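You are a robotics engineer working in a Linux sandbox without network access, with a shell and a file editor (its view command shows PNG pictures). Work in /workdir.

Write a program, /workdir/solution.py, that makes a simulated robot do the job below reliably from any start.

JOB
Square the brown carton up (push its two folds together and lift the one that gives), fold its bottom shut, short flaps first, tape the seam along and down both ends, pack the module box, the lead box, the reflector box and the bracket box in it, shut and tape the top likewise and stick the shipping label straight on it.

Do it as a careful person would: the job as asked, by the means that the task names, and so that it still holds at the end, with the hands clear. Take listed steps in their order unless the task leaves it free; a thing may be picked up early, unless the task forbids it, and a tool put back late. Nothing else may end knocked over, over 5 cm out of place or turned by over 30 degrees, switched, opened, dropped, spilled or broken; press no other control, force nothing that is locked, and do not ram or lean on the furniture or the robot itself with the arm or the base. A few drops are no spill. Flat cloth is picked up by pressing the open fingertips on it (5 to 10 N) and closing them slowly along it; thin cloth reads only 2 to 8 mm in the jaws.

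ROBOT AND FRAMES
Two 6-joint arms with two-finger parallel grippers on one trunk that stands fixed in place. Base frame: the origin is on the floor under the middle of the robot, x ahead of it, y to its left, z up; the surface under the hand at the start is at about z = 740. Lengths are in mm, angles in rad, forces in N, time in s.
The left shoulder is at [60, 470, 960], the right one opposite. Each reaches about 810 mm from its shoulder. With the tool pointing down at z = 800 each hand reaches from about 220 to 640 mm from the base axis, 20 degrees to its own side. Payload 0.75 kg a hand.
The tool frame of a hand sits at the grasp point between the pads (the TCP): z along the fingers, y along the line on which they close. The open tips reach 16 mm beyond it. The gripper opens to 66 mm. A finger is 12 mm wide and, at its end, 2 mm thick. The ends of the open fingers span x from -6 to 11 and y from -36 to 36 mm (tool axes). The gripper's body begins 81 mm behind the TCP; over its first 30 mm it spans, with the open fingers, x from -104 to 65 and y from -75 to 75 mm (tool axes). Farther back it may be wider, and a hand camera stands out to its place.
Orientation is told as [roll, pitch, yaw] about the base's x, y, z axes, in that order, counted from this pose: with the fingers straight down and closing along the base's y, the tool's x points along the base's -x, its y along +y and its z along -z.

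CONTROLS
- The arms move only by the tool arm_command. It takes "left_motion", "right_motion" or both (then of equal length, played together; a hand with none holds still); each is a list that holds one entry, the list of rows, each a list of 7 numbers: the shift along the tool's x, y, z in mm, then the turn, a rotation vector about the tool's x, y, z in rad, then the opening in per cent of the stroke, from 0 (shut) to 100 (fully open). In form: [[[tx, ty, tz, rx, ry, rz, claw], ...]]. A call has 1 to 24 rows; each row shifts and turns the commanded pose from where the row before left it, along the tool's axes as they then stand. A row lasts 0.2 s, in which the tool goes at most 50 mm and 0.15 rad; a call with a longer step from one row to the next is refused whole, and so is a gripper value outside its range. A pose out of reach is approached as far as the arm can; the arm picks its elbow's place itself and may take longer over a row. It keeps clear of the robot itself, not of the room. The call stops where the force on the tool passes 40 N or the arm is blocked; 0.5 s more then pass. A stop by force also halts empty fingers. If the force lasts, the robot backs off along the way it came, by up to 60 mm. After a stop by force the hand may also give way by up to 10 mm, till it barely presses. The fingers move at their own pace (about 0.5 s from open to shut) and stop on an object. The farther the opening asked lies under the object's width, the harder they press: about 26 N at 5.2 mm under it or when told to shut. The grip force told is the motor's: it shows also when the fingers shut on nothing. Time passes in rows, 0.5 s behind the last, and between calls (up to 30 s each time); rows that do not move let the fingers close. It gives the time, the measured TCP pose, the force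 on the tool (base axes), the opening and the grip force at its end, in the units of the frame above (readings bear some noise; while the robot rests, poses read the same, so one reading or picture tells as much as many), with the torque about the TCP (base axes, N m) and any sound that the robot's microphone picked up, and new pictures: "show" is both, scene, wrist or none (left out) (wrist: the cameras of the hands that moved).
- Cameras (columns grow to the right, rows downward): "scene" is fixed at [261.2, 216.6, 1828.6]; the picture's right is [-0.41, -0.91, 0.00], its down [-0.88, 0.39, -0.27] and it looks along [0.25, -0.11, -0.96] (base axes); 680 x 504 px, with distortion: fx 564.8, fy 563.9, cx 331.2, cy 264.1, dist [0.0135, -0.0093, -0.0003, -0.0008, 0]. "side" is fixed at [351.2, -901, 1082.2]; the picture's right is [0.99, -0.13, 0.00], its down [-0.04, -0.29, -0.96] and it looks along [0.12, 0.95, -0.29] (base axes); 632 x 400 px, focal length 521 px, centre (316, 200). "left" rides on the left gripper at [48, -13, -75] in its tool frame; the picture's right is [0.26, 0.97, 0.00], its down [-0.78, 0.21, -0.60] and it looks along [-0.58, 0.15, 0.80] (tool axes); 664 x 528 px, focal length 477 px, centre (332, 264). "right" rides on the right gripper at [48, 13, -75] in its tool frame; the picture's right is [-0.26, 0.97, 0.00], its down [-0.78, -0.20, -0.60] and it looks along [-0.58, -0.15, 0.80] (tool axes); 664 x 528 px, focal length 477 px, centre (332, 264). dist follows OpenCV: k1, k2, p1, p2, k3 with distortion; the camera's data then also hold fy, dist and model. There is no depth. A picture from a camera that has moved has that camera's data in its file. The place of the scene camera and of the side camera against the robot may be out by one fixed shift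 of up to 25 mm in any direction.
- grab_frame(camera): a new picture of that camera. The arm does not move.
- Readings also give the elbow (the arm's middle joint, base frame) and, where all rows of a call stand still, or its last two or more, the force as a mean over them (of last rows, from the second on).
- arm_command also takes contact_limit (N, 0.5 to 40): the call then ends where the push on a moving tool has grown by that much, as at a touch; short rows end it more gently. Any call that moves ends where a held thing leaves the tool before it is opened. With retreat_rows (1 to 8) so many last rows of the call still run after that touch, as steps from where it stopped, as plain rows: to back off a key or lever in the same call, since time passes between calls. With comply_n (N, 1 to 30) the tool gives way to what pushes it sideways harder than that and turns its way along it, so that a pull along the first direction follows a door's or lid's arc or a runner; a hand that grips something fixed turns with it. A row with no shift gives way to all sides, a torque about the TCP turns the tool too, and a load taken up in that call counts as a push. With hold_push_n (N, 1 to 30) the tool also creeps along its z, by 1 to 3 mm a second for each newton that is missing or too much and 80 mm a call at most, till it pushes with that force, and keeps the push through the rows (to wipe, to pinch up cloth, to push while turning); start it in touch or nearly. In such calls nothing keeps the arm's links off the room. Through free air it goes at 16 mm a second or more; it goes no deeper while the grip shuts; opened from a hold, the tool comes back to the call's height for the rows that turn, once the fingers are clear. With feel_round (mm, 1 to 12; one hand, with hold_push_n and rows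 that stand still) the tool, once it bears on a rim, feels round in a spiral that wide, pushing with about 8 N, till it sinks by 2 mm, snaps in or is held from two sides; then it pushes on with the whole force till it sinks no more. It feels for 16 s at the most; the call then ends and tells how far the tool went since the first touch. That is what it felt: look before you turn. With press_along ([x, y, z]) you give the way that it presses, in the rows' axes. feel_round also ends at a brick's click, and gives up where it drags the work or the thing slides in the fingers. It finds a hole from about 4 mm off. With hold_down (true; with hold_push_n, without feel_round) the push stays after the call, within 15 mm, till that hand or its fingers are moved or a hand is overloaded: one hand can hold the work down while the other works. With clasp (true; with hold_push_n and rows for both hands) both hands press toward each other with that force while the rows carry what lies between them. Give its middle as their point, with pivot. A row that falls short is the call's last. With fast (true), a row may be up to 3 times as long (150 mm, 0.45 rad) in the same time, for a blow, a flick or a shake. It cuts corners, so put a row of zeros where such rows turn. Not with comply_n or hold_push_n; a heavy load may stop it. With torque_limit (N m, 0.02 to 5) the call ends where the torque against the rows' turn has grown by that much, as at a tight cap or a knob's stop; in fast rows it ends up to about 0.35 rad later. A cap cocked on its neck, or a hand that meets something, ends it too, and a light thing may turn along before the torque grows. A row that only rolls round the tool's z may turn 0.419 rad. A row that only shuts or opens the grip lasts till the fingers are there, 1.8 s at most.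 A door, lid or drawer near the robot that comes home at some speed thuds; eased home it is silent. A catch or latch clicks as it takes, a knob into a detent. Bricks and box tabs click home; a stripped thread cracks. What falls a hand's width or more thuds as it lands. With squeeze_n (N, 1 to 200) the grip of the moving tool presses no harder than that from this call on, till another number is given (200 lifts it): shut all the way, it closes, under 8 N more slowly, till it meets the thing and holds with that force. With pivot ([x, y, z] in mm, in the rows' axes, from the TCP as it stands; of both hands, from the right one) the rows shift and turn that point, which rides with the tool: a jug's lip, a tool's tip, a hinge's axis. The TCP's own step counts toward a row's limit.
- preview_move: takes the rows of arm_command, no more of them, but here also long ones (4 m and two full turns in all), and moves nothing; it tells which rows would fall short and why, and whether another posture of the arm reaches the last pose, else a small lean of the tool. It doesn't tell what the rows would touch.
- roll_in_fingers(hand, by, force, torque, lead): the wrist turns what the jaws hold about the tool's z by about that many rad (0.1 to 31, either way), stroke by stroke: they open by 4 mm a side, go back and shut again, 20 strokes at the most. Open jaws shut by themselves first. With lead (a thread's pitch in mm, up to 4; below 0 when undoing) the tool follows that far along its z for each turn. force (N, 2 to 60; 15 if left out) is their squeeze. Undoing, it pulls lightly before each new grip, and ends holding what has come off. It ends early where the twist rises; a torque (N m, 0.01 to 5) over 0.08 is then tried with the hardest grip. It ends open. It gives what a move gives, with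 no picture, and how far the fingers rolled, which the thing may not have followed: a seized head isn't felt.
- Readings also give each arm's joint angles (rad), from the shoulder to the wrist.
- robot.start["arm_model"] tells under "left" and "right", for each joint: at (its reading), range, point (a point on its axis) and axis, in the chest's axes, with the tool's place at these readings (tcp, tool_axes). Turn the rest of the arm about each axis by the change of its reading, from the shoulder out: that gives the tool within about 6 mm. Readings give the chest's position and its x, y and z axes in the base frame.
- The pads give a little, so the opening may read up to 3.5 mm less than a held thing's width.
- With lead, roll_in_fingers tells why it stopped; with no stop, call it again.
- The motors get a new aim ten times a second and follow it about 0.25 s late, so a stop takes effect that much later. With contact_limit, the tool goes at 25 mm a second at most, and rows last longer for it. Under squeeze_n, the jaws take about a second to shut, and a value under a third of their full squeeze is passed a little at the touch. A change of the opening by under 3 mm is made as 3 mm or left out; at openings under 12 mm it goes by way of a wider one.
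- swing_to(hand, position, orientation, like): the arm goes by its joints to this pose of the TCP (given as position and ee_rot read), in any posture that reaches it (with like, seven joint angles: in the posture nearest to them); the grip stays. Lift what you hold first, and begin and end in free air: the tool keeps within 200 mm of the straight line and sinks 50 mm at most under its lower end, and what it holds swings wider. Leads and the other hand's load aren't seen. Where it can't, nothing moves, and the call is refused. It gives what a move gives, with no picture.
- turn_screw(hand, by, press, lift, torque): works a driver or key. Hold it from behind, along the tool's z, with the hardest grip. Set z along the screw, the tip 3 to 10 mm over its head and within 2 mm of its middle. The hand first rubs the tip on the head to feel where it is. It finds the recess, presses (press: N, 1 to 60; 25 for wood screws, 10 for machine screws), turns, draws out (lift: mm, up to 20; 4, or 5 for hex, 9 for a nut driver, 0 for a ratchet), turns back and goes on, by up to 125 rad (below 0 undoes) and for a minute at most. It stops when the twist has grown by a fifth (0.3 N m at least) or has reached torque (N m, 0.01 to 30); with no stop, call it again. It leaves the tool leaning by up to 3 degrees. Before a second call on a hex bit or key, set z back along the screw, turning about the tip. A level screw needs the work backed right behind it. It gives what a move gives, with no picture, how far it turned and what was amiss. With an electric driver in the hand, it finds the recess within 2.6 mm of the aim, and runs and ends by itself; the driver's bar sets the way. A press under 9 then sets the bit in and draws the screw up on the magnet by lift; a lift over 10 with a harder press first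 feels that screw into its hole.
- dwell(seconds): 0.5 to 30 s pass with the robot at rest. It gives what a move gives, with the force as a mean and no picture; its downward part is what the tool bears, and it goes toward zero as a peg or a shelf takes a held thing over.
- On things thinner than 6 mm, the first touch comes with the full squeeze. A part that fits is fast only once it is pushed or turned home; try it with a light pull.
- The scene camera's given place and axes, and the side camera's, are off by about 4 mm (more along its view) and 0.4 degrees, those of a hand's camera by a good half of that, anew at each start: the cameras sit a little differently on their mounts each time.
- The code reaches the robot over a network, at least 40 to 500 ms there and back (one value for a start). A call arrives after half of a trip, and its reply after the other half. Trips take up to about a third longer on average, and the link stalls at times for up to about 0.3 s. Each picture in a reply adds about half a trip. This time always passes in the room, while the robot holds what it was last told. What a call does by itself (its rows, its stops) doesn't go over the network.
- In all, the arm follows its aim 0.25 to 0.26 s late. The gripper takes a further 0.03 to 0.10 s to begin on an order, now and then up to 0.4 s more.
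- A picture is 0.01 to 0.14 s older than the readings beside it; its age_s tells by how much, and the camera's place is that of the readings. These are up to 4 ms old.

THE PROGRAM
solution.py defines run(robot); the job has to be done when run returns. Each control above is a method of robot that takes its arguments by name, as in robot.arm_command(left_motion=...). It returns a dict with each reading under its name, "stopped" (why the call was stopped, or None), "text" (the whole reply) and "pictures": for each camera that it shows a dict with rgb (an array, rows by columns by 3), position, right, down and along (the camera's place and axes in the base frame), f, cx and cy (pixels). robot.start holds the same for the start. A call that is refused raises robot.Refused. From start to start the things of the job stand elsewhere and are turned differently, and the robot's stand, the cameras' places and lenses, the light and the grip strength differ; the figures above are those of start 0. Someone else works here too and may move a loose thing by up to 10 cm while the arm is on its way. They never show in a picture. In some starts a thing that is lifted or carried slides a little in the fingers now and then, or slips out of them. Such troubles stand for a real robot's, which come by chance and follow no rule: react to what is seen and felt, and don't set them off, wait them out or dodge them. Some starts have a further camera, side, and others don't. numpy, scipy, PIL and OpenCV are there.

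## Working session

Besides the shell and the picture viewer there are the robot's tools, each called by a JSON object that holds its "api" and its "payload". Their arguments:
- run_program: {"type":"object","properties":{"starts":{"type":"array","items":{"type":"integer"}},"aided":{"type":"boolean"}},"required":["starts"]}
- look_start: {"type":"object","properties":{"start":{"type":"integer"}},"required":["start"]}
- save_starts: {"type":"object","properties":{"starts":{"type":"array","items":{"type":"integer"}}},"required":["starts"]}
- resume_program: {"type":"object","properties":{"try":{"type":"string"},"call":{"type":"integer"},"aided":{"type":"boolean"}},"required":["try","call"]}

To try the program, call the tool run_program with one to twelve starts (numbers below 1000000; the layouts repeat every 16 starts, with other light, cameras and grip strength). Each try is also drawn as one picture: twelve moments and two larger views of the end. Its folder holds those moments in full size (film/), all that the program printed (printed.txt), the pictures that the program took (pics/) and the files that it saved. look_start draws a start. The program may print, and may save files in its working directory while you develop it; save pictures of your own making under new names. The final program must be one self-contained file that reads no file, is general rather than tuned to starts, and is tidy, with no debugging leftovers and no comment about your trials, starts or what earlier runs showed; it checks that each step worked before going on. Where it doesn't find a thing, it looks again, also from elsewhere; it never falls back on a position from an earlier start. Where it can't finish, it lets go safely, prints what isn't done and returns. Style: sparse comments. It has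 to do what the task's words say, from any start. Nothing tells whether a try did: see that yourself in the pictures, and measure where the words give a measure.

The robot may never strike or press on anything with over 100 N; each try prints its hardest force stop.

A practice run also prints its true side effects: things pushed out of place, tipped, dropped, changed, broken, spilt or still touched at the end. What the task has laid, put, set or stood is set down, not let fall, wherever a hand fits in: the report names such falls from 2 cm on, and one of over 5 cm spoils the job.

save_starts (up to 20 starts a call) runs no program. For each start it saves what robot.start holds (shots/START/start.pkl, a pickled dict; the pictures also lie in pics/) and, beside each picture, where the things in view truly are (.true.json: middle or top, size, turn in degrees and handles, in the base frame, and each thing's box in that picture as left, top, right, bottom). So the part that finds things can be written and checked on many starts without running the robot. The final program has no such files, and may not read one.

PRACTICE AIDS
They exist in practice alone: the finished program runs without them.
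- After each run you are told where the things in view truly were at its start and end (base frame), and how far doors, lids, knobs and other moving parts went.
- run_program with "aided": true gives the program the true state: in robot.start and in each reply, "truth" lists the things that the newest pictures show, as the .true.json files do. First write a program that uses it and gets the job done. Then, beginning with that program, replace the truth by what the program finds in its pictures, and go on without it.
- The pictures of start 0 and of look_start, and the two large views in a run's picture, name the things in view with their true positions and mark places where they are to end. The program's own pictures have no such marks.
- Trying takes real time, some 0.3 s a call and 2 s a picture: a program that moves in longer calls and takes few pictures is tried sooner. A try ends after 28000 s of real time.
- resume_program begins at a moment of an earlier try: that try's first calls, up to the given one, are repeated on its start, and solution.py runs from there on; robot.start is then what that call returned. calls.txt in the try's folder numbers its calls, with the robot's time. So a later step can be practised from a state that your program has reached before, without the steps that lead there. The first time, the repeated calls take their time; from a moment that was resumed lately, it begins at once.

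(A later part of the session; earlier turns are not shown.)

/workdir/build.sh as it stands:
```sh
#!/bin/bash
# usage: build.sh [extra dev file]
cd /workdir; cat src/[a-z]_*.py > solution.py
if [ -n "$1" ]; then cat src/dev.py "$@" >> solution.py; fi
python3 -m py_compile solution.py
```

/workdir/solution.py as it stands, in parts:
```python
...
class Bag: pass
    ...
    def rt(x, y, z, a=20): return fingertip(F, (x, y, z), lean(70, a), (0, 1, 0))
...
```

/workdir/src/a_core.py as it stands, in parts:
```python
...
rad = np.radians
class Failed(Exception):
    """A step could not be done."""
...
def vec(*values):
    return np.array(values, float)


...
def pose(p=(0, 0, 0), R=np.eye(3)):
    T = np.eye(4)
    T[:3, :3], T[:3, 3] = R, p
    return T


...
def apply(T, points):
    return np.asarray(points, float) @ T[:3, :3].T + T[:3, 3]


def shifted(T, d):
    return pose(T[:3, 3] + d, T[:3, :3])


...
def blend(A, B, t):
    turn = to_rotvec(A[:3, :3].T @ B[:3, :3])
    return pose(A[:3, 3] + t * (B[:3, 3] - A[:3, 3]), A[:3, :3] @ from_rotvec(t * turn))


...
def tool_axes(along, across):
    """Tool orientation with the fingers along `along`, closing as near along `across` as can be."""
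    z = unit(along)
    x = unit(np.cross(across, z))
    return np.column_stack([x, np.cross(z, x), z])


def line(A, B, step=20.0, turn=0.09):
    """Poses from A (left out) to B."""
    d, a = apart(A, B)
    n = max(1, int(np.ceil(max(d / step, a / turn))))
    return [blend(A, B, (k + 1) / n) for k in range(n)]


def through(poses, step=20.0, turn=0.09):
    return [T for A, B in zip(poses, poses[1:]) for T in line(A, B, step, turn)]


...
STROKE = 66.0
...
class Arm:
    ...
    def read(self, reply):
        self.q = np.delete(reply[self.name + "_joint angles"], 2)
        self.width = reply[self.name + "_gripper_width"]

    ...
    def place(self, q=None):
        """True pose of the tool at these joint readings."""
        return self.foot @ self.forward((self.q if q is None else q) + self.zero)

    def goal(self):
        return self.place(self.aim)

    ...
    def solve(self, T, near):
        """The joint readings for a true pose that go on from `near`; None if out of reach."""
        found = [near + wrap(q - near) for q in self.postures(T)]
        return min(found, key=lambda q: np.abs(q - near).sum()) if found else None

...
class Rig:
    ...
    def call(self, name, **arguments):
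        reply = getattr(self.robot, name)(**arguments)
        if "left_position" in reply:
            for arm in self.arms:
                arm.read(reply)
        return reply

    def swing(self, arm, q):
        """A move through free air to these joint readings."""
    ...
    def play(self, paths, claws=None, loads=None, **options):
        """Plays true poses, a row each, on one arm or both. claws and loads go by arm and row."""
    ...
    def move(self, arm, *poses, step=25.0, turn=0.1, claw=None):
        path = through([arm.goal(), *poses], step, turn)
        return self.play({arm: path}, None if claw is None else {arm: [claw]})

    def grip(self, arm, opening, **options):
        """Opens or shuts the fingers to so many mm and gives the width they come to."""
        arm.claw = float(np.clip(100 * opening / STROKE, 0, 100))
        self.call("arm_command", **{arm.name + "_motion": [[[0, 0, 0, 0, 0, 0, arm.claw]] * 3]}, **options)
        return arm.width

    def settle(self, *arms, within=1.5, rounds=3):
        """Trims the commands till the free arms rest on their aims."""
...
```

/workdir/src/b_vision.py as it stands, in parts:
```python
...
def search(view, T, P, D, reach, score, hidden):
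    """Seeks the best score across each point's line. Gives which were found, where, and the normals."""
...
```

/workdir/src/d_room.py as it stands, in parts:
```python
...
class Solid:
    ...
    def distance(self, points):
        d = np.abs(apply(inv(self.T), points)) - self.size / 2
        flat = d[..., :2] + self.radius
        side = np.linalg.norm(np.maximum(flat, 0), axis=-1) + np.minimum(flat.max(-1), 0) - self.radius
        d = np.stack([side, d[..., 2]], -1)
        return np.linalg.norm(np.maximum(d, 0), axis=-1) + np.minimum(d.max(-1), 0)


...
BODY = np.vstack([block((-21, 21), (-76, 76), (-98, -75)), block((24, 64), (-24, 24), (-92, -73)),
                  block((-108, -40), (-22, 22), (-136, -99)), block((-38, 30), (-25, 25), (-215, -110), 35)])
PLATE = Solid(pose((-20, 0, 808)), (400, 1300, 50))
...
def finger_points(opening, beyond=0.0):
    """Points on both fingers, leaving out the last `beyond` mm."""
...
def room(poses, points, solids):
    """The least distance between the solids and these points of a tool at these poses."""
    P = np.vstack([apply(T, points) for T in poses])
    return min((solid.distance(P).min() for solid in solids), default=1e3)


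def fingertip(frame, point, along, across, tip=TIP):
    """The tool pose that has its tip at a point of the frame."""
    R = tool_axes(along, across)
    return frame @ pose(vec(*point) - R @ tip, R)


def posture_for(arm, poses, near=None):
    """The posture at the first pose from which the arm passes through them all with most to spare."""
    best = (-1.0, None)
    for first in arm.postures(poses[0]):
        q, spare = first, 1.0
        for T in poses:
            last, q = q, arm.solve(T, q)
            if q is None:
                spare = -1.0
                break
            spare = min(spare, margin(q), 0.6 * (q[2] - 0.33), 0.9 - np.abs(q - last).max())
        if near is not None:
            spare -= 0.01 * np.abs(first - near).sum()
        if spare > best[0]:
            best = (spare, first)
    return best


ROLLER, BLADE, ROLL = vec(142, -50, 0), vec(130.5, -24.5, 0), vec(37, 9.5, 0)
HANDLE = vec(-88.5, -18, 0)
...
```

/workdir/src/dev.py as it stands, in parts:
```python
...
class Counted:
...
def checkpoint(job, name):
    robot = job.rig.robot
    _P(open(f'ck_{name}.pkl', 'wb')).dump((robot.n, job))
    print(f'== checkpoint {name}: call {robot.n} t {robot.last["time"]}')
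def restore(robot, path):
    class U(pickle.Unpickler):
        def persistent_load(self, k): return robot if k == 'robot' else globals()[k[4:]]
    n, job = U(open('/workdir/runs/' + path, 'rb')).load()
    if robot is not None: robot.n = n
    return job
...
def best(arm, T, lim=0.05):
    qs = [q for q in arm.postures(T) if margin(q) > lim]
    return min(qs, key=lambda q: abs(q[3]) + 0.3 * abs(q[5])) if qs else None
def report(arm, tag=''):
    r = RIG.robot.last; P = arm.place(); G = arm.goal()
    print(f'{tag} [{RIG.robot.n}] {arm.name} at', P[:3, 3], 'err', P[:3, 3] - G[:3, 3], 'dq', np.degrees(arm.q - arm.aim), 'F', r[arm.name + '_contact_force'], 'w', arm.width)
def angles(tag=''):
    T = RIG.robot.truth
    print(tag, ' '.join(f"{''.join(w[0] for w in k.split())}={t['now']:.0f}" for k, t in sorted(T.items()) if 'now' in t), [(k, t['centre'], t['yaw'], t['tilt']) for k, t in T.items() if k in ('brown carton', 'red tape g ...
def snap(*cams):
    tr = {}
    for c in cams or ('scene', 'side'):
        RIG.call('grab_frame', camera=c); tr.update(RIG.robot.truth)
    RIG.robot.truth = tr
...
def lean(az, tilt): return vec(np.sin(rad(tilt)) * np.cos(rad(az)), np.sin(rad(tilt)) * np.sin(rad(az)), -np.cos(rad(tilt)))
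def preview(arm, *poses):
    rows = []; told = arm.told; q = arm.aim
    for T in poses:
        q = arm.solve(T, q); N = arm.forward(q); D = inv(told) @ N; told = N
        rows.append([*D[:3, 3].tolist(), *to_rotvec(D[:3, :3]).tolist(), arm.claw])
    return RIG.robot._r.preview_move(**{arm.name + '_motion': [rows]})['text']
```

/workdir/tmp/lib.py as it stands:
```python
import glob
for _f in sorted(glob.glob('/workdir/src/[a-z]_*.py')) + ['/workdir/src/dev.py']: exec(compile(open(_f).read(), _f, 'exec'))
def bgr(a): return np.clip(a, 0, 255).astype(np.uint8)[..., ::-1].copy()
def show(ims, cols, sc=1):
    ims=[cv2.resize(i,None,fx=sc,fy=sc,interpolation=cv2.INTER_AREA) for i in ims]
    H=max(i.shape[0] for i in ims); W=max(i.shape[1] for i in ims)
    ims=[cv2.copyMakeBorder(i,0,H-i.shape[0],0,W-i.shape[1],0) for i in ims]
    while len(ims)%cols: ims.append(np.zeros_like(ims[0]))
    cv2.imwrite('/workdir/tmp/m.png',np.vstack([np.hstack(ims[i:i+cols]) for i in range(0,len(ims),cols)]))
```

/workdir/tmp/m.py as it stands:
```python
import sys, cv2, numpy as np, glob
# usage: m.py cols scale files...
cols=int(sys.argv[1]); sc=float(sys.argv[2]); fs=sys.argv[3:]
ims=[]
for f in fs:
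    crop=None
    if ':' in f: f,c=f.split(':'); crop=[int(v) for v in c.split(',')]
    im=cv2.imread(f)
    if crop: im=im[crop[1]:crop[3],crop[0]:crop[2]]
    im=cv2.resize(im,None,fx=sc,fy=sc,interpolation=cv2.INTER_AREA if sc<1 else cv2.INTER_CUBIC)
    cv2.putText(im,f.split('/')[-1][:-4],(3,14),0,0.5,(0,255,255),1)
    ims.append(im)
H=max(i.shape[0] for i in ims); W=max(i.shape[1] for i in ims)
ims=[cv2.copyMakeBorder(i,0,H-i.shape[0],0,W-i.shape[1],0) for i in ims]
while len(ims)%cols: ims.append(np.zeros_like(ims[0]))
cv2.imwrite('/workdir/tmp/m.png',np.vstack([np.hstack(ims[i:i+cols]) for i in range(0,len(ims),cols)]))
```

{"api": "resume_program", "payload": {"try": "008_start13", "call": 53}}

```text
start 13: the program ran to its end; ended at 77 s after 9 calls; force stops 0; side effects: none; picture: runs/015_start13/film.png
truly, at the start (base frame, mm): brown carton middle [425.0, 55.0, 742.0], turned -90.0 degrees; module box middle [305.0, 272.0, 758.0], turned -105.0 degrees; brown carton inside top [380.0, 55.0, 818.0], turned -90.0 degrees; lead box middle [445.0, 244.0, 755.0], turned 174.0 degrees; reflector box middle [401.0, 463.0, 751.0], turned 10.0 degrees; bracket box middle [419.0, -461.0, 756.0], turned 79.0 degrees; shipping label middle [555.0, 270.0, 815.0], turned -90.0 degrees; brown carton back bottom flap middle [336.0, -95.0, 751.0], turned to 0.0 degrees (shut 90.0, open 0.0); brown carton front bottom flap middle [336.0, 55.0, 742.0], turned to 0.0 degrees (shut 90.0, open 0.0); brown carton right bottom flap middle [340.0, -130.0, 744.0], turned to -0.0 degrees (shut 90.0, open 0.0); brown carton left bottom flap middle [340.0, 90.0, 748.0], turned to 0.0 degrees (shut 90.0, open 0.0); label feeder middle [581.0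, 270.0, 777.0], turned -90.0 degrees; brown carton back wall middle [425.0, -95.0, 751.0], turned to 178.0 degrees (shut 90.0, open 0.0); brown carton right wall middle [425.0, -130.0, 744.0], turned to 2.0 degrees (shut 90.0, open 0.0); brown carton left wall middle [425.0, 90.0, 748.0], turned to 2.0 degrees (shut 90.0, open 0.0); brown carton back top flap middle [514.0, -95.0, 751.0], turned to 0.0 degrees (shut 90.0, open 0.0)
truly, at the end (base frame, mm): module box middle [305.0, 272.0, 758.0], turned -105.0 degrees; brown carton inside top [380.0, 55.0, 818.0], turned -90.0 degrees; lead box middle [445.0, 244.0, 755.0], turned 174.0 degrees; reflector box middle [401.0, 463.0, 751.0], turned 10.0 degrees; bracket box middle [419.0, -461.0, 756.0], turned 79.0 degrees; shipping label middle [555.0, 270.0, 815.0], turned -90.0 degrees; brown carton back bottom flap middle [336.0, -95.0, 751.0], turned to 0.0 degrees (shut 90.0, open 0.0); brown carton right wall middle [425.0, -130.0, 744.0], turned to 2.0 degrees (shut 90.0, open 0.0); brown carton back wall middle [425.0, -95.0, 751.0], turned to 178.0 degrees (shut 90.0, open 0.0); brown carton right bottom flap middle [340.0, -130.0, 744.0], turned to -0.0 degrees (shut 90.0, open 0.0); brown carton back top flap middle [514.0, -95.0, 751.0], turned to 0.0 degrees (shut 90.0, open 0.0); brown carton front bottom flap middle [336.0, 55.0, 742.0], turned to 0.0 degrees (shut 90.0, open 0.0); red tape gun middle [454.0, -310.0, 769.0], turned 0.0 degrees; brown carton left bottom flap middle [340.0, 90.0, 748.0], turned to 0.0 degrees (shut 90.0, open 0.0); brown carton front top flap middle [514.0, 55.0, 742.0], turned to 0.0 degrees (shut 90.0, open 0.0); brown carton left wall middle [425.0, 90.0, 748.0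], turned to 2.0 degrees (shut 90.0, open 0.0)
truly, parts that move: brown carton back bottom flap turns from 90 (shut) to 0 (open) degrees: 0 at the start, 0 to 0 on the way, 0 at the end; brown carton front bottom flap turns from 90 (shut) to 0 (open) degrees: 0 at the start, 0 to 0 on the way, 0 at the end; brown carton right bottom flap turns from 90 (shut) to 0 (open) degrees: -0 at the start, -0 to -0 on the way, -0 at the end; brown carton left bottom flap turns from 90 (shut) to 0 (open) degrees: 0 at the start, 0 to 0 on the way, 0 at the end; brown carton back wall turns from 90 (shut) to 0 (open) degrees: 178 at the start, 178 to 178 on the way, 178 at the end; brown carton right wall turns from 90 (shut) to 0 (open) degrees: 2 at the start, 2 to 2 on the way, 2 at the end; brown carton left wall turns from 90 (shut) to 0 (open) degrees: 2 at the start, 2 to 2 on the way, 2 at the end; brown carton back top flap turns from 90 (shut) to 0 (open) degrees: 0 at the start, 0 to 0 on the way, 0 at the end
 [54] left at [279.7 -79.8 820.2] err [ 1.5 -6.3  5.6] dq [ 0.1  0.2 -1.2 -0.4  0.3  0.2] F [1.4, -2.3, 3.6] w 65.9
time: 74.0
left_position: [270.7, -88.8, 824.9]
left_ee_rot: [0.427, -0.513, -1.644]
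left_contact_force: [1.4, -2.3, 3.6]
left_ft_torque: [0.2, 0.03, 0.13]
left_gripper_width: 65.9
left_gripper_force: 0.1
left_joint angles: [1.288, 0.688, 0.0, 1.489, -0.611, 0.417, 0.251]
left_elbow: [125.8, 243.1, 1153.9]
right_position: [208.4, -658.7, 1078.2]
right_ee_rot: [0.003, 0.007, 0.0]
right_contact_force: [2.9, -3.9, 2.4]
right_ft_torque: [-0.12, -0.13, -0.02]
right_gripper_width: 65.9
right_gripper_force: 0.1
right_joint angles: [-0.901, -0.386, 0.0, 1.899, -0.005, 1.637, -0.902]
right_elbow: [23.8
left hand would fall short: row 1, 2, 3, 4, 5, 6 (row 1: the arm would meet the robot's body; short by 4.0 mm and 0.0 rad; no clear posture reaches the last pose from here; it does with the tool turned by [0.017, 0.227, -0.122] rad about the base axes)
left hand would fall short: row 2, 3, 4, 5, 6, 7, 8, 9, 10, 11 (row 2: the arm would meet the robot's body; short by 3.0 mm and 0.0 rad; no clear posture reaches the last pose from here)
left hand would fall short: row 2, 3, 4, 5, 6, 7, 8, 9, 10, 11, 12 (row 2: the arm would meet the robot's body; short by 15.0 mm and 0.0 rad; another posture of the arm reaches the last pose)
left hand would fall short: row 1, 2, 3, 4, 5, 6 (row 1: the arm would meet the robot's body; short by 4.0 mm and 0.0 rad; no clear posture reaches the last pose from here; it does with the tool turned by [0.017, 0.227, -0.122] rad about the base axes)
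every row is in reach
```

```bash
cd /workdir; cat runs/015_start13/printed.txt | cut -c1-900; python3 tmp/m.py 2 1.2 runs/015_start13/pics/*_s*.png
```

```text
 [54] left at [279.7 -79.8 820.2] err [ 1.5 -6.3  5.6] dq [ 0.1  0.2 -1.2 -0.4  0.3  0.2] F [1.4, -2.3, 3.6] w 65.9
time: 74.0
left_position: [270.7, -88.8, 824.9]
left_ee_rot: [0.427, -0.513, -1.644]
left_contact_force: [1.4, -2.3, 3.6]
left_ft_torque: [0.2, 0.03, 0.13]
left_gripper_width: 65.9
left_gripper_force: 0.1
left_joint angles: [1.288, 0.688, 0.0, 1.489, -0.611, 0.417, 0.251]
left_elbow: [125.8, 243.1, 1153.9]
right_position: [208.4, -658.7, 1078.2]
right_ee_rot: [0.003, 0.007, 0.0]
right_contact_force: [2.9, -3.9, 2.4]
right_ft_torque: [-0.12, -0.13, -0.02]
right_gripper_width: 65.9
right_gripper_force: 0.1
right_joint angles: [-0.901, -0.386, 0.0, 1.899, -0.005, 1.637, -0.902]
right_elbow: [23.8
left hand would fall short: row 1, 2, 3, 4, 5, 6 (row 1: the arm would meet the robot's body; short by 4.0 mm and 0.0 rad; no clear posture reaches the last pose from here; it does with the tool turned by [0.017, 0.227, -0.122] rad about the base axes)
left hand would fall short: row 2, 3, 4, 5, 6, 7, 8, 9, 10, 11 (row 2: the arm would meet the robot's body; short by 3.0 mm and 0.0 rad; no clear posture reaches the last pose from here)
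left hand would fall short: row 2, 3, 4, 5, 6, 7, 8, 9, 10, 11, 12 (row 2: the arm would meet the robot's body; short by 15.0 mm and 0.0 rad; another posture of the arm reaches the last pose)
left hand would fall short: row 1, 2, 3, 4, 5, 6 (row 1: the arm would meet the robot's body; short by 4.0 mm and 0.0 rad; no clear posture reaches the last pose from here; it does with the tool turned by [0.017, 0.227, -0.122] rad about the base axes)
every row is in reach
```

View /workdir/tmp/m.png

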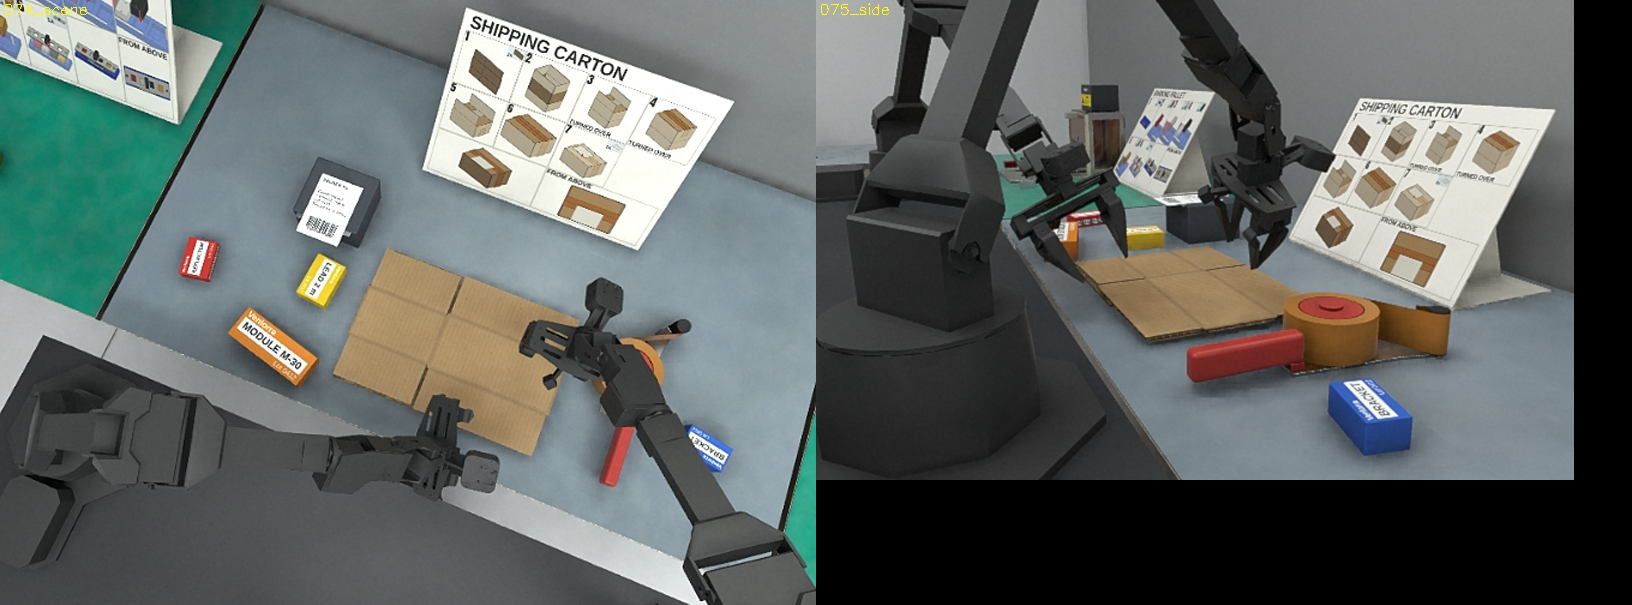

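```bash
cd /workdir; cat > tmp/e9.py <<'E'
import re
def run(robot):
    global RIG
    robot = Counted(robot); job = restore(robot, '008_start13/ck_cal.pkl'); RIG = rig = job.rig
    L, R = rig.left, rig.right; F = job.frame
    rng = np.random.default_rng(0); out = []
    pts = np.vstack([BODY, finger_points(66)])
    def probe(arm, A, B, n=24):
        ps = [blend(A, B, (k + 1) / n) for k in range(n)]
        if any(arm.solve(T, arm.aim) is None for T in ps): return
        t = preview(arm, *ps); m = re.search(r'row (\d+): ([^;]*);', t)
        if m: return ps[int(m.group(1)) - 1], m.group(2)
    for k in range(14):
        Rm = tool_axes(lean(rng.uniform(-90, 20), rng.uniform(0, 70)), (np.cos(k * 1.1), np.sin(k * 1.1), 0))
        A = pose((430, rng.uniform(0, 150), 900), Rm); q = best(L, A, 0.3)
        if q is None or not rig.swing(L, q): continue
        for B in (shifted(A, (-240, 0, -130)), shifted(A, (-330, 0, -60)), shifted(A, (-420, 0, 60))):
            r = probe(L, A, B)
            if r:
                P = apply(r[0], pts); i = PLATE.distance(P).argmin()
                print('plate', r[1][:30], round(room([r[0]], pts, [PLATE])), 'tool pt', pts[i], 'at', P[i])
    # arm to arm
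    for k in range(8):
        A = pose((380, 150, 900), tool_axes(lean(-60, 30), (np.cos(k * 0.8), np.sin(k * 0.8), 0)))
        B = pose((380, -110, 900), tool_axes(lean(60, 30), (np.cos(k * 2.1), np.sin(k * 2.1), 0)))
        if best(L, A) is None or best(R, B) is None or not (rig.swing(L, best(L, A)) and rig.swing(R, best(R, B))): continue
        r = probe(L, A, shifted(A, (0, -240, 0)))
        if r:
            P, Q = apply(r[0], pts), apply(R.place(), pts); d = np.linalg.norm(P[:, None] - Q[None], axis=2); i, j = np.unravel_index(d.argmin(), d.shape)
            print('arms', r[1][:40], round(d.min()), pts[i], pts[j])
E
./build.sh tmp/e9.py
```

```text
(no output)
```

{"api": "resume_program", "payload": {"try": "008_start13", "call": 53}}

```text
start 13: the program ran to its end; ended at 149 s after 80 calls; force stops 0; side effects: none; picture: runs/016_start13/film.png
truly, at the start (base frame, mm): brown carton middle [425.0, 55.0, 742.0], turned -90.0 degrees; module box middle [305.0, 272.0, 758.0], turned -105.0 degrees; brown carton inside top [380.0, 55.0, 818.0], turned -90.0 degrees; lead box middle [445.0, 244.0, 755.0], turned 174.0 degrees; reflector box middle [401.0, 463.0, 751.0], turned 10.0 degrees; bracket box middle [419.0, -461.0, 756.0], turned 79.0 degrees; shipping label middle [555.0, 270.0, 815.0], turned -90.0 degrees; brown carton back bottom flap middle [336.0, -95.0, 751.0], turned to 0.0 degrees (shut 90.0, open 0.0); brown carton front bottom flap middle [336.0, 55.0, 742.0], turned to 0.0 degrees (shut 90.0, open 0.0); brown carton right bottom flap middle [340.0, -130.0, 744.0], turned to -0.0 degrees (shut 90.0, open 0.0); brown carton left bottom flap middle [340.0, 90.0, 748.0], turned to 0.0 degrees (shut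 90.0, open 0.0); label feeder middle [581.0, 270.0, 777.0], turned -90.0 degrees; brown carton back wall middle [425.0, -95.0, 751.0], turned to 178.0 degrees (shut 90.0, open 0.0); brown carton right wall middle [425.0, -130.0, 744.0], turned to 2.0 degrees (shut 90.0, open 0.0); brown carton left wall middle [425.0, 90.0, 748.0], turned to 2.0 degrees (shut 90.0, open 0.0); brown carton back top flap middle [514.0, -95.0, 751.0], turned to 0.0 degrees (shut 90.0, open 0.0)
truly, at the end (base frame, mm): module box middle [305.0, 272.0, 758.0], turned -105.0 degrees; brown carton inside top [380.0, 55.0, 818.0], turned -90.0 degrees; lead box middle [445.0, 244.0, 755.0], turned 174.0 degrees; reflector box middle [401.0, 463.0, 751.0], turned 10.0 degrees; bracket box middle [419.0, -461.0, 756.0], turned 79.0 degrees; shipping label middle [555.0, 270.0, 815.0], turned -90.0 degrees; brown carton back bottom flap middle [336.0, -95.0, 751.0], turned to 0.0 degrees (shut 90.0, open 0.0); brown carton back wall middle [425.0, -95.0, 751.0], turned to 178.0 degrees (shut 90.0, open 0.0); brown carton right bottom flap middle [340.0, -130.0, 744.0], turned to -0.0 degrees (shut 90.0, open 0.0); brown carton right wall middle [425.0, -130.0, 744.0], turned to 2.0 degrees (shut 90.0, open 0.0); brown carton left bottom flap middle [340.0, 90.0, 748.0], turned to 0.0 degrees (shut 90.0, open 0.0); brown carton left wall middle [425.0, 90.0, 748.0], turned to 2.0 degrees (shut 90.0, open 0.0); brown carton front bottom flap middle [336.0, 55.0, 742.0], turned to 0.0 degrees (shut 90.0, open 0.0); brown carton back top flap middle [514.0, -95.0, 751.0], turned to 0.0 degrees (shut 90.0, open 0.0); brown carton left top flap middle [510.0, 90.0, 748.0], turned to 0.0 degrees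 (shut 90.0, open 0.0); brown carton front top flap middle [514.0, 55.0, 742.0], turned to 0.0 degrees (shut 90.0, open 0.0)
truly, parts that move: brown carton back bottom flap turns from 90 (shut) to 0 (open) degrees: 0 at the start, 0 to 0 on the way, 0 at the end; brown carton front bottom flap turns from 90 (shut) to 0 (open) degrees: 0 at the start, 0 to 0 on the way, 0 at the end; brown carton right bottom flap turns from 90 (shut) to 0 (open) degrees: -0 at the start, -0 to -0 on the way, -0 at the end; brown carton left bottom flap turns from 90 (shut) to 0 (open) degrees: 0 at the start, 0 to 0 on the way, 0 at the end; brown carton back wall turns from 90 (shut) to 0 (open) degrees: 178 at the start, 178 to 178 on the way, 178 at the end; brown carton right wall turns from 90 (shut) to 0 (open) degrees: 2 at the start, 2 to 2 on the way, 2 at the end; brown carton left wall turns from 90 (shut) to 0 (open) degrees: 2 at the start, 2 to 2 on the way, 2 at the end; brown carton back top flap turns from 90 (shut) to 0 (open) degrees: 0 at the start, 0 to 0 on the way, 0 at the end
41.2 917.5]
plate the arm would meet the robot's -10 tool pt [ 64.  24. -92.] at [156.9  97.4 823.4]
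plate the arm would meet the robot's -4 tool pt [ 16.2  46.3 -10.4] at [170.9 114.2 829.2]
plate the arm would meet the robot's -6 tool pt [-21.  76. -98.] at [174.5   2.6 821.6]
plate the arm would meet the robot's -5 tool pt [ 19.8  51.7 -23.6] at [165.2 -23.6 827.7]
plate joint 5 at its end (1 is at th 80 tool pt [ 9.  35.5 16. ] at [ 57.4  -5.5 913.3]
plate the arm would meet the robot's 1 tool pt [-21.4  57.1 -36.8] at [180.6  61.6 821.3]
plate the arm would meet the robot's 0 tool pt [-3.  35.5 16. ] at [141.9  76.6 833.3]
plate the arm would meet the robot's 1 tool pt [-21. -76. -98.] at [181.  157.5 832.7]
plate the arm would meet the robot's -1 tool pt [ 27.  -62.5 -50. ] at [175.9 143.8 831.9]
plate the arm would meet the robot's -7 tool pt [ 27.  -62.5 -50. ] at [171.5  24.5 826.1]
plate the arm would meet the robot's 0 tool pt [  9.  -35.5  16. ] at [151.5  -7.9 832.8]
plate the arm would meet the robot's 0 tool pt [ 64.  -8. -73.] at [175.9 152.5 833.1]
plate the arm would meet the robot's -1 tool pt [ 19.8  51.7 -23.6] at [179.2 152.3 831.3]
plate the arm would meet the robot's 0 tool pt [ 27.   62.5 -50. ] at [179.8 171.9 822.1]
plate the arm would meet the robot's -6 tool pt [ 9.  35.5 16. ] at [172.9 159.7 826.7]
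plate joint 6 at its end (1 is at th 94 tool pt [ 9.  35.5 16. ] at [  4.2 159.7 926.7]
plate the arm would meet the robot's -2 tool pt [-21.   76.  -86.5] at [177.9  63.8 823.5]
plate the arm would meet the robot's -2 tool pt [-12.2  46.3 -10.4] at [171.9  86.1 831.4]
plate the arm would meet the robot's 2 tool pt [-108.  -22.  -99.] at [100.5  52.9 834.7]
plate the arm would meet the robot's -2 tool pt [ -3.  -35.5  16. ] at [161.1  53.7 830.8]
plate the arm would meet the robot's -1 tool pt [-21. -76. -75.] at [175.1  72.3 831.8]
plate the arm would meet the robot's -2 tool pt [ -7.6 -40.9   2.8] at [166.8  58.9 830.7]
plate the arm would meet the robot's -7 tool pt [ 21. -76. -75.] at [171.8 130.4 825.7]
plate the arm would meet the robot's -6 tool pt [ 64. -24. -73.] at [ 83.2 185.3 827.4]
plate joint 6 at its end (1 is at th -17 tool pt [ 64.  24. -73.] at [153.9  95.5 815.9]
plate the arm would meet the robot's -5 tool pt [12.6 40.9  2.8] at [175.4  80.  827. ]
arms the arm would meet the other arm 8 [ -3. -33.  16.] [  9.  -35.5  16. ]
arms joint 6 at its end (1 is at the shoulder 97 [ 27.   62.5 -50. ] [-26.  -62.5 -50. ]
```

```bash
cd /workdir; head -30 runs/016_start13/printed.txt | cut -c1-200
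```

```text
plate the arm would meet the robot's -5 tool pt [ 27.  -62.5 -50. ] at [175.2  36.3 827.8]
plate the arm would meet the robot's -2 tool pt [  9.  -35.5  16. ] at [167.3  12.1 830.6]
plate the arm would meet the robot's -5 tool pt [ 64. -24. -92.] at [175.  227.5 823.4]
plate the arm would meet the robot's 0 tool pt [ 19.8  37.8 -23.6] at [180.3 179.3 831.3]
plate joint 4 at its end (1 is at th 84 tool pt [ 9.  35.5 16. ] at [ 81.2 141.2 917.5]
plate the arm would meet the robot's -10 tool pt [ 64.  24. -92.] at [156.9  97.4 823.4]
plate the arm would meet the robot's -4 tool pt [ 16.2  46.3 -10.4] at [170.9 114.2 829.2]
plate the arm would meet the robot's -6 tool pt [-21.  76. -98.] at [174.5   2.6 821.6]
plate the arm would meet the robot's -5 tool pt [ 19.8  51.7 -23.6] at [165.2 -23.6 827.7]
plate joint 5 at its end (1 is at th 80 tool pt [ 9.  35.5 16. ] at [ 57.4  -5.5 913.3]
plate the arm would meet the robot's 1 tool pt [-21.4  57.1 -36.8] at [180.6  61.6 821.3]
plate the arm would meet the robot's 0 tool pt [-3.  35.5 16. ] at [141.9  76.6 833.3]
plate the arm would meet the robot's 1 tool pt [-21. -76. -98.] at [181.  157.5 832.7]
plate the arm would meet the robot's -1 tool pt [ 27.  -62.5 -50. ] at [175.9 143.8 831.9]
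plate the arm would meet the robot's -7 tool pt [ 27.  -62.5 -50. ] at [171.5  24.5 826.1]
plate the arm would meet the robot's 0 tool pt [  9.  -35.5  16. ] at [151.5  -7.9 832.8]
plate the arm would meet the robot's 0 tool pt [ 64.  -8. -73.] at [175.9 152.5 833.1]
plate the arm would meet the robot's -1 tool pt [ 19.8  51.7 -23.6] at [179.2 152.3 831.3]
plate the arm would meet the robot's 0 tool pt [ 27.   62.5 -50. ] at [179.8 171.9 822.1]
plate the arm would meet the robot's -6 tool pt [ 9.  35.5 16. ] at [172.9 159.7 826.7]
plate joint 6 at its end (1 is at th 94 tool pt [ 9.  35.5 16. ] at [  4.2 159.7 926.7]
plate the arm would meet the robot's -2 tool pt [-21.   76.  -86.5] at [177.9  63.8 823.5]
plate the arm would meet the robot's -2 tool pt [-12.2  46.3 -10.4] at [171.9  86.1 831.4]
plate the arm would meet the robot's 2 tool pt [-108.  -22.  -99.] at [100.5  52.9 834.7]
plate the arm would meet the robot's -2 tool pt [ -3.  -35.5  16. ] at [161.1  53.7 830.8]
plate the arm would meet the robot's -1 tool pt [-21. -76. -75.] at [175.1  72.3 831.8]
plate the arm would meet the robot's -2 tool pt [ -7.6 -40.9   2.8] at [166.8  58.9 830.7]
plate the arm would meet the robot's -7 tool pt [ 21. -76. -75.] at [171.8 130.4 825.7]
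plate the arm would meet the robot's -6 tool pt [ 64. -24. -73.] at [ 83.2 185.3 827.4]
plate joint 6 at its end (1 is at th -17 tool pt [ 64.  24. -73.] at [153.9  95.5 815.9]
```

```bash
cd /workdir
python3 - <<'E'
import re
s=open('/workdir/src/d_room.py').read()
s=s.replace('''ROLLER, BLADE''','''def lean(azimuth, tilt):
    """A direction `tilt` degrees off straight down, toward `azimuth` degrees."""
    a, t = rad(azimuth), rad(tilt)
    return vec(np.sin(t) * np.cos(a), np.sin(t) * np.sin(a), -np.cos(t))


def choose(arm, options, points, solids, enough=20.0):
    """Of (cost, poses, tag) options, the one that the arm passes best: its tag and first posture."""
    ranked = []
    for cost, poses, tag in options:
        clear = min(room(poses, points, solids), room(poses, HAND_POINTS, [PLATE]) - 6)
        if clear > 0:
            ranked.append((cost + 2 * max(0.0, 1 - clear / enough) ** 2, poses, tag))
    best = None
    for cost, poses, tag in sorted(ranked, key=lambda option: option[0]):
        if best and cost > best[0]:
            break
        spare, q = posture_for(arm, poses, arm.aim)
        cost += 3 * max(0.0, 1 - spare / 0.25) ** 2
        if spare > -0.02 and (best is None or cost < best[0]):
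            best = (cost, tag, q)
    if best is None:
        raise Failed(f"the {arm.name} hand finds no way to get there")
    return best[1:]


HAND_POINTS = np.vstack([BODY, finger_points(STROKE)])
ROLLER, BLADE''')
open('/workdir/src/d_room.py','w').write(s)
s=open('/workdir/src/dev.py').read()
s=re.sub(r'def lean\(.*\n','',s)
open('/workdir/src/dev.py','w').write(s)
E
cat > tmp/e9.py <<'E'
def stances(azs, tilts, rolls):
    for a in azs:
        for t in tilts:
            for r in rolls: yield lean(a, t), vec(np.cos(rad(r)), np.sin(rad(r)), 0)
def run(robot):
    global RIG
    robot = Counted(robot); job = restore(robot, '008_start13/ck_cal.pkl'); RIG = rig = job.rig
    L, R = rig.left, rig.right; F = job.frame
    pts = np.vstack([BODY, finger_points(0, 10)])
    sl, ql = choose(L, [(0, [fingertip(F, (0, 20, z), *s) for z in (80, -15)], s) for s in stances([-60], [20, 30], range(0, 360, 30))], pts, [])
    def arc(p): return (-50.5 - 70 * np.cos(rad(p)), -200, 3 + 70 * np.sin(rad(p)))
    sr, qr = choose(R, [(0, [fingertip(F, p, *s) for p in [(-140, -200, 80), (-140, -200, 0), arc(60)]], s) for s in stances([0, 20, 40], [25, 30], [90, 270])], pts, [])
    print(sl, sr)
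    lt = lambda *p: fingertip(F, p, *sl); rt = lambda *p: fingertip(F, p, *sr)
    rig.grip(L, 0); rig.grip(R, 0)
    print(rig.swing(L, ql), rig.swing(R, qr))
    rig.play({L: line(L.goal(), lt(0, 20, 15)), R: line(R.goal(), rt(-142, -200, 8))}); rig.settle(L, R, within=1); report(L); report(R)
    rig.play({L: line(L.goal(), lt(0, 20, -12), 5)}); report(L); snap('side'); angles()
    rig.play({R: through([R.goal(), rt(-142, -200, 1), rt(*arc(0))], 3)}); report(R); snap('right', 'side'); angles()
    for a, b in [(0, 20), (20, 55)]:
        rig.play({R: [rt(*arc(p)) for p in np.arange(a + 2, b + .1, 2)]}); report(R); snap('side', 'right'); angles()
    rig.move(R, rt(-140, -200, 50)); snap('side', 'right'); angles()
    rig.call('dwell', seconds=10); snap('side'); angles()
    checkpoint(job, 'flap')
E
./build.sh tmp/e9.py
```

```text
(no output)
```

{"api": "resume_program", "payload": {"try": "008_start13", "call": 53, "aided": true}}

```text
start 13: the program crashed; ended at 70 s after 0 calls; force stops 0; side effects: none; picture: runs/017_start13/film.png
truly, at the start (base frame, mm): brown carton middle [425.0, 55.0, 742.0], turned -90.0 degrees; module box middle [305.0, 272.0, 758.0], turned -105.0 degrees; brown carton inside top [380.0, 55.0, 818.0], turned -90.0 degrees; lead box middle [445.0, 244.0, 755.0], turned 174.0 degrees; reflector box middle [401.0, 463.0, 751.0], turned 10.0 degrees; bracket box middle [419.0, -461.0, 756.0], turned 79.0 degrees; shipping label middle [555.0, 270.0, 815.0], turned -90.0 degrees; brown carton back bottom flap middle [336.0, -95.0, 751.0], turned to 0.0 degrees (shut 90.0, open 0.0); brown carton front bottom flap middle [336.0, 55.0, 742.0], turned to 0.0 degrees (shut 90.0, open 0.0); brown carton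 right bottom flap middle [340.0, -130.0, 744.0], turned to -0.0 degrees (shut 90.0, open 0.0); brown carton left bottom flap middle [340.0, 90.0, 748.0], turned to 0.0 degrees (shut 90.0, open 0.0); label feeder middle [581.0, 270.0, 777.0], turned -90.0 degrees; brown carton back wall middle [425.0, -95.0, 751.0], turned to 178.0 degrees (shut 90.0, open 0.0); brown carton right wall middle [425.0, -130.0, 744.0], turned to 2.0 degrees (shut 90.0, open 0.0); brown carton left wall middle [425.0, 90.0, 748.0], turned to 2.0 degrees (shut 90.0, open 0.0); brown carton back top flap middle [514.0, -95.0, 751.0], turned to 0.0 degrees (shut 90.0, open 0.0)
truly, at the end (base frame, mm): module box middle [305.0, 272.0, 758.0], turned -105.0 degrees; brown carton inside top [380.0, 55.0, 818.0], turned -90.0 degrees; lead box middle [445.0, 244.0, 755.0], turned 174.0 degrees; reflector box middle [401.0, 463.0, 751.0], turned 10.0 degrees; bracket box middle [419.0, -461.0, 756.0], turned 79.0 degrees; shipping label middle [555.0, 270.0, 815.0], turned -90.0 degrees
truly, parts that move: brown carton back bottom flap turns from 90 (shut) to 0 (open) degrees: 0 at the start, 0 to 0 on the way, 0 at the end; brown carton front bottom flap turns from 90 (shut) to 0 (open) degrees: 0 at the start, 0 to 0 on the way, 0 at the end; brown carton right bottom flap turns from 90 (shut) to 0 (open) degrees: -0 at the start, -0 to -0 on the way, -0 at the end; brown carton left bottom flap turns from 90 (shut) to 0 (open) degrees: 0 at the start, 0 to 0 on the way, 0 at the end; brown carton back wall turns from 90 (shut) to 0 (open) degrees: 178 at the start, 178 to 178 on the way, 178 at the end; brown carton right wall turns from 90 (shut) to 0 (open) degrees: 2 at the start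, 2 to 2 on the way, 2 at the end; brown carton left wall turns from 90 (shut) to 0 (open) degrees: 2 at the start, 2 to 2 on the way, 2 at the end; brown carton back top flap turns from 90 (shut) to 0 (open) degrees: 0 at the start, 0 to 0 on the way, 0 at the end
Traceback (most recent call last):
  File "solution.py", line 781, in run
    sr, qr = choose(R, [(0, [fingertip(F, p, *s) for p in [(-140, -200, 80), (-140, -200, 0), arc(60)]], s) for s in stances([0, 20, 40], [25, 30], [90, 270])], pts, [])
             ~~~~~~^^^^^^^^^^^^^^^^^^^^^^^^^^^^^^^^^^^^^^^^^^^^^^^^^^^^^^^^^^^^^^^^^^^^^^^^^^^^^^^^^^^^^^^^^^^^^^^^^^^^^^^^^^^^^^^^^^^^^^^^^^^^^^^^^^^^^^^^^^^^^^^^^^^^^^
  File "solution.py", line 689, in choose
    raise Failed(f"the {arm.name} hand finds no way to get there")
<run_path>.Failed: the right hand finds no way to get there
```

```bash
cd /workdir; cat > tmp/dry.py <<'E'
# kinematic dry run of solution.py (no pictures): catches planning errors
import runpy, sys, os, pickle, numpy as np
os.chdir('/tmp')
G = runpy.run_path('/workdir/solution.py'); G = G['run'].__globals__
class Fake:
    class Refused(Exception): pass
    def __init__(s): s.start = pickle.load(open('/workdir/shots/13/start.pkl', 'rb')); s.t = 0
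    def reply(s, **k):
        r = dict(time=s.t, stopped=None, text='', pictures={}, truth=[])
        rig = G['RIG']
        for a in rig.arms:
            r[a.name + '_position'] = [0, 0, 0]; r[a.name + '_joint angles'] = np.insert(a.aim, 2, 0); r[a.name + '_gripper_width'] = max(a.claw * .66, float(os.environ.get('W', 0))); r[a.name + '_contact_force'] = [0, 0, 0]
        s.t += 1
        return r
    arm_command = swing_to = dwell = grab_frame = reply
G['checkpoint'] = lambda *a: None
G['keep'] = lambda *a: None
if len(sys.argv) < 2: G['report'] = G['angles'] = lambda *a: None
G['run'](Fake())
print('dry ok')
E
cat > tmp/t1.py <<'E'
exec(open('/workdir/tmp/lib.py').read())
job=restore(None,'008_start13/ck_cal.pkl'); rig=job.rig; L,R=rig.left,rig.right; F=job.frame
for az in (0,30,60):
  for t in (15,22,30):
    o=[]
    for r in range(0,360,45):
        T=fingertip(F,(-140,-200,0),lean(az,t),(np.cos(rad(r)),np.sin(rad(r)),0))
        o.append('%4.0f/%.2f'%(room([T],HAND_POINTS,[PLATE]),posture_for(R,[T])[0]))
    print(az,t,*o)
E
python3 tmp/t1.py
```

```text
0 15    1/0.44   11/0.71   17/0.71   11/0.70    1/0.70   -7/0.70  -11/0.71   -7/0.68
0 22   -9/0.71    2/0.71    7/0.70    1/0.70   -9/0.70  -22/0.70  -22/0.70  -22/0.71
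0 30  -18/0.69   -7/0.69   -3/0.68   -8/0.68  -18/0.68  -23/0.68  -24/0.68  -23/0.68
30 15    5/0.35   15/0.75   20/0.75   16/0.74    5/0.74    5/0.74  -10/0.75  -11/0.56
30 22   -5/0.76    7/0.76   10/0.76    4/0.76   -5/0.76   -6/0.76  -24/0.76  -21/0.76
30 30  -14/0.75   -1/0.75    0/0.75   -6/0.75  -14/0.75  -20/0.75  -25/0.75  -24/0.75
60 15   15/0.57   24/0.76   30/0.76   25/0.75   15/0.76   20/0.76   -2/0.76   -2/0.03
60 22    8/0.77   18/0.77   23/0.77   18/0.77    8/0.77   14/0.77  -15/0.47   -8/0.31
60 30    2/0.27   13/0.77   16/0.77   10/0.77    2/0.77    8/0.77  -23/0.77  -14/0.36
```

```bash
cd /workdir; sed -i 's/stances(\[0, 20, 40\], \[25, 30\], \[90, 270\])/stances([55], [30], [90])/; s/-142/-137/g; s/(-140, -200, 80), (-140, -200, 0)/(-137, -200, 80), (-137, -200, 0)/' tmp/e9.py; ./build.sh tmp/e9.py && python3 tmp/dry.py
```

```text
(array([ 0.2, -0.3, -0.9]), array([1., 0., 0.])) (array([ 0.3,  0.4, -0.9]), array([0., 1., 0.]))
True TrueTraceback (most recent call last):
  File "/workdir/tmp/dry.py", line 19, in <module>
    G['run'](Fake())
    ~~~~~~~~^^^^^^^^
  File "/workdir/solution.py", line 790, in run
    rig.play({R: [rt(*arc(p)) for p in np.arange(a + 2, b + .1, 2)]}); report(R); snap('side', 'right'); angles()
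    ~~~~~~~~^^^^^^^^^^^^^^^^^^^^^^^^^^^^^^^^^^^^^^^^^^^^^^^^^^^^^^^^^
  File "/workdir/solution.py", line 281, in play
    raise Failed(f"the {arm.name} hand cannot reach {T[:3, 3].round()}")
<run_path>.Failed: the right hand cannot reach [ 317. -149.  801.]
```

```bash
cd /workdir; python3 - <<'E'
s=open('/workdir/src/d_room.py').read()
s=s.replace("spare, q = posture_for(arm, poses, arm.aim)","spare, q = posture_for(arm, poses[:1] + through(poses, 20, 0.15), arm.aim)")
s=s.replace("0.9 - np.abs(q - last).max())","0.7 - np.abs(q - last).max(),\n                        0.1 + abs(q[4]))")
open('/workdir/src/d_room.py','w').write(s)
E
sed -i 's/stances(\[55\], \[30\], \[90\])/stances([20,30,40,55,70], [15,20,25,30], [90])/; s/\[(0, \[fingertip(F, p, \*s) for p/[(5*abs(s[0][0]-0.3), [fingertip(F, p, *s) for p/' tmp/e9.py; ./build.sh tmp/e9.py && python3 tmp/dry.py
```

```text
(array([ 0.2, -0.3, -0.9]), array([1., 0., 0.])) (array([ 0.2,  0.1, -1. ]), array([0., 1., 0.]))
True True
dry ok
```

{"api": "resume_program", "payload": {"try": "008_start13", "call": 53, "aided": true}}

```text
start 13: the program ran to its end; ended at 107 s after 24 calls; force stops 0; side effects: wp carton left is still touched; picture: runs/018_start13/film.png
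truly, at the start (base frame, mm): brown carton middle [425.0, 55.0, 742.0], turned -90.0 degrees; module box middle [305.0, 272.0, 758.0], turned -105.0 degrees; brown carton inside top [380.0, 55.0, 818.0], turned -90.0 degrees; lead box middle [445.0, 244.0, 755.0], turned 174.0 degrees; reflector box middle [401.0, 463.0, 751.0], turned 10.0 degrees; bracket box middle [419.0, -461.0, 756.0], turned 79.0 degrees; shipping label middle [555.0, 270.0, 815.0], turned -90.0 degrees; brown carton back bottom flap middle [336.0, -95.0, 751.0], turned to 0.0 degrees (shut 90.0, open 0.0); brown carton front bottom flap middle [336.0, 55.0, 742.0], turned to 0.0 degrees (shut 90.0, open 0.0); brown carton right bottom flap middle [340.0, -130.0, 744.0], turned to -0.0 degrees (shut 90.0, open 0.0); brown carton left bottom flap middle [340.0, 90.0, 748.0], turned to 0.0 degrees (shut 90.0, open 0.0); label feeder middle [581.0, 270.0, 777.0], turned -90.0 degrees; brown carton back wall middle [425.0, -95.0, 751.0], turned to 178.0 degrees (shut 90.0, open 0.0); brown carton right wall middle [425.0, -130.0, 744.0], turned to 2.0 degrees (shut 90.0, open 0.0); brown carton left wall middle [425.0, 90.0, 748.0], turned to 2.0 degrees (shut 90.0, open 0.0); brown carton back top flap middle [514.0, -95.0, 751.0], turned to 0.0 degrees (shut 90.0, open 0.0)
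truly, at the end (base frame, mm): module box middle [305.0, 272.0, 758.0], turned -105.0 degrees; brown carton inside top [386.0, 50.0, 818.0], turned -88.0 degrees; lead box middle [445.0, 244.0, 755.0], turned 174.0 degrees; reflector box middle [401.0, 463.0, 751.0], turned 10.0 degrees; bracket box middle [419.0, -461.0, 756.0], turned 79.0 degrees; shipping label middle [555.0, 270.0, 815.0], turned -90.0 degrees; brown carton left wall middle [430.0, 87.0, 748.0], turned to 2.0 degrees (shut 90.0, open 0.0); brown carton left top flap middle [515.0, 90.0, 748.0], turned to 0.0 degrees (shut 90.0, open 0.0); brown carton front top flap middle [520.0, 55.0, 742.0], turned to 0.1 degrees (shut 90.0, open 0.0); brown carton left bottom flap middle [345.0, 84.0, 748.0], turned to 0.0 degrees (shut 90.0, open 0.0); brown carton right bottom flap middle [353.0, -136.0, 744.0], turned to -0.0 degrees (shut 90.0, open 0.0); brown carton back bottom flap middle [347.0, -101.0, 751.0], turned to -0.6 degrees (shut 90.0, open 0.0); brown carton front bottom flap middle [342.0, 49.0, 742.0], turned to 0.0 degrees (shut 90.0, open 0.0); brown carton back wall middle [436.0, -98.0, 751.0], turned to 178.0 degrees (shut 90.0, open 0.0); brown carton right wall middle [437.0, -133.0, 744.0], turned to 2.0 degrees (shut 90.0, open 0.0); brown carton back top flap middle [525.0, -95.0, 751.0], turned to 0.0 degrees (shut 90.0, open 0.0)
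truly, parts that move: brown carton back bottom flap turns from 90 (shut) to 0 (open) degrees: 0 at the start, -0.6 to 0.1 on the way, -0.6 at the end; brown carton front bottom flap turns from 90 (shut) to 0 (open) degrees: 0 at the start, 0 to 0 on the way, 0 at the end; brown carton right bottom flap turns from 90 (shut) to 0 (open) degrees: -0 at the start, -0 to -0 on the way, -0 at the end; brown carton left bottom flap turns from 90 (shut) to 0 (open) degrees: 0 at the start, 0 to 0 on the way, 0 at the end; brown carton back wall turns from 90 (shut) to 0 (open) degrees: 178 at the start, 178 to 178 on the way, 178 at the end; brown carton right wall turns from 90 (shut) to 0 (open) degrees: 2 at the start, 2 to 2 on the way, 2 at the end; brown carton left wall turns from 90 (shut) to 0 (open) degrees: 2 at the start, 2 to 2 on the way, 2 at the end; brown carton back top flap turns from 90 (shut) to 0 (open) degrees: 0 at the start, 0 to 0 on the way, 0 at the end
(array([ 0.2, -0.3, -0.9]), array([1., 0., 0.])) (array([ 0.2,  0.1, -1. ]), array([0., 1., 0.]))
True True
 [61] left at [420.4  78.3 771. ] err [-0.5 -1.   0. ] dq [ 0.1  0.1 -0.2  0.1  0.1  0.1] F [-0.7, 0.8, 1.9] w 0.0
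 [61] right at [ 286.7 -143.1  763.9] err [ 0.3  1.3 -0.3] dq [ 0.1  0.2 -0.3 -0.1  0.2 -0. ] F [-1.4, -3.1, -2.8] w 0.0
 [62] left at [427.9  72.7 766.7] err [ 7.  -6.6 22.7] dq [-0.1 -2.2 -0.6  0.3  0.8 -0.2] F [-14.3, 14.7, 24.3] w 0.0
 bbf=0 btf=0 bw=178 fbf=0 ftf=0 lbf=0 ltf=0 lw=2 rbf=-0 rw=2 []
 [64] right at [ 295.  -141.1  759.1] err [-7.9  3.2 -0.1] dq [ 1.3 -0.1  0.2 -0.2  0.2  1.4] F [-17.6, -9.7, 11.9] w 0.0
 bbf=0 btf=0 bw=178 fbf=0 ftf=0 lbf=0 ltf=0 lw=2 rbf=-0 rw=2 []
 [67] right at [ 308.8 -142.9  784. ] err [1.7 1.4 0.8] dq [-0.1 -0.  -0.1 -0.3 -0.4  0.3] F [-0.9, -1.0, -6.0] w 0.0
 bbf=-1 btf=0 bw=178 fbf=0 ftf=0 lbf=0 ltf=0 lw=2 rbf=-0 rw=2 []
 [70] right at [ 333.3 -143.5  815.9] err [1.6 0.7 0.1] dq [-0.   0.1 -0.1 -0.5 -0.2  0.4] F [-1.3, -1.4, -5.0] w 0.0
 bbf=-1 btf=0 bw=178 fbf=0 ftf=0 lbf=0 ltf=0 lw=2 rbf=-0 rw=2 []
 bbf=-1 btf=0 bw=178 fbf=0 ftf=0 lbf=0 ltf=0 lw=2 rbf=-0 rw=2 []
 bbf=-1 btf=0 bw=178 fbf=0 ftf=0 lbf=0 ltf=0 lw=2 rbf=-0 rw=2 []
== checkpoint flap: call 77 t 107.2
```

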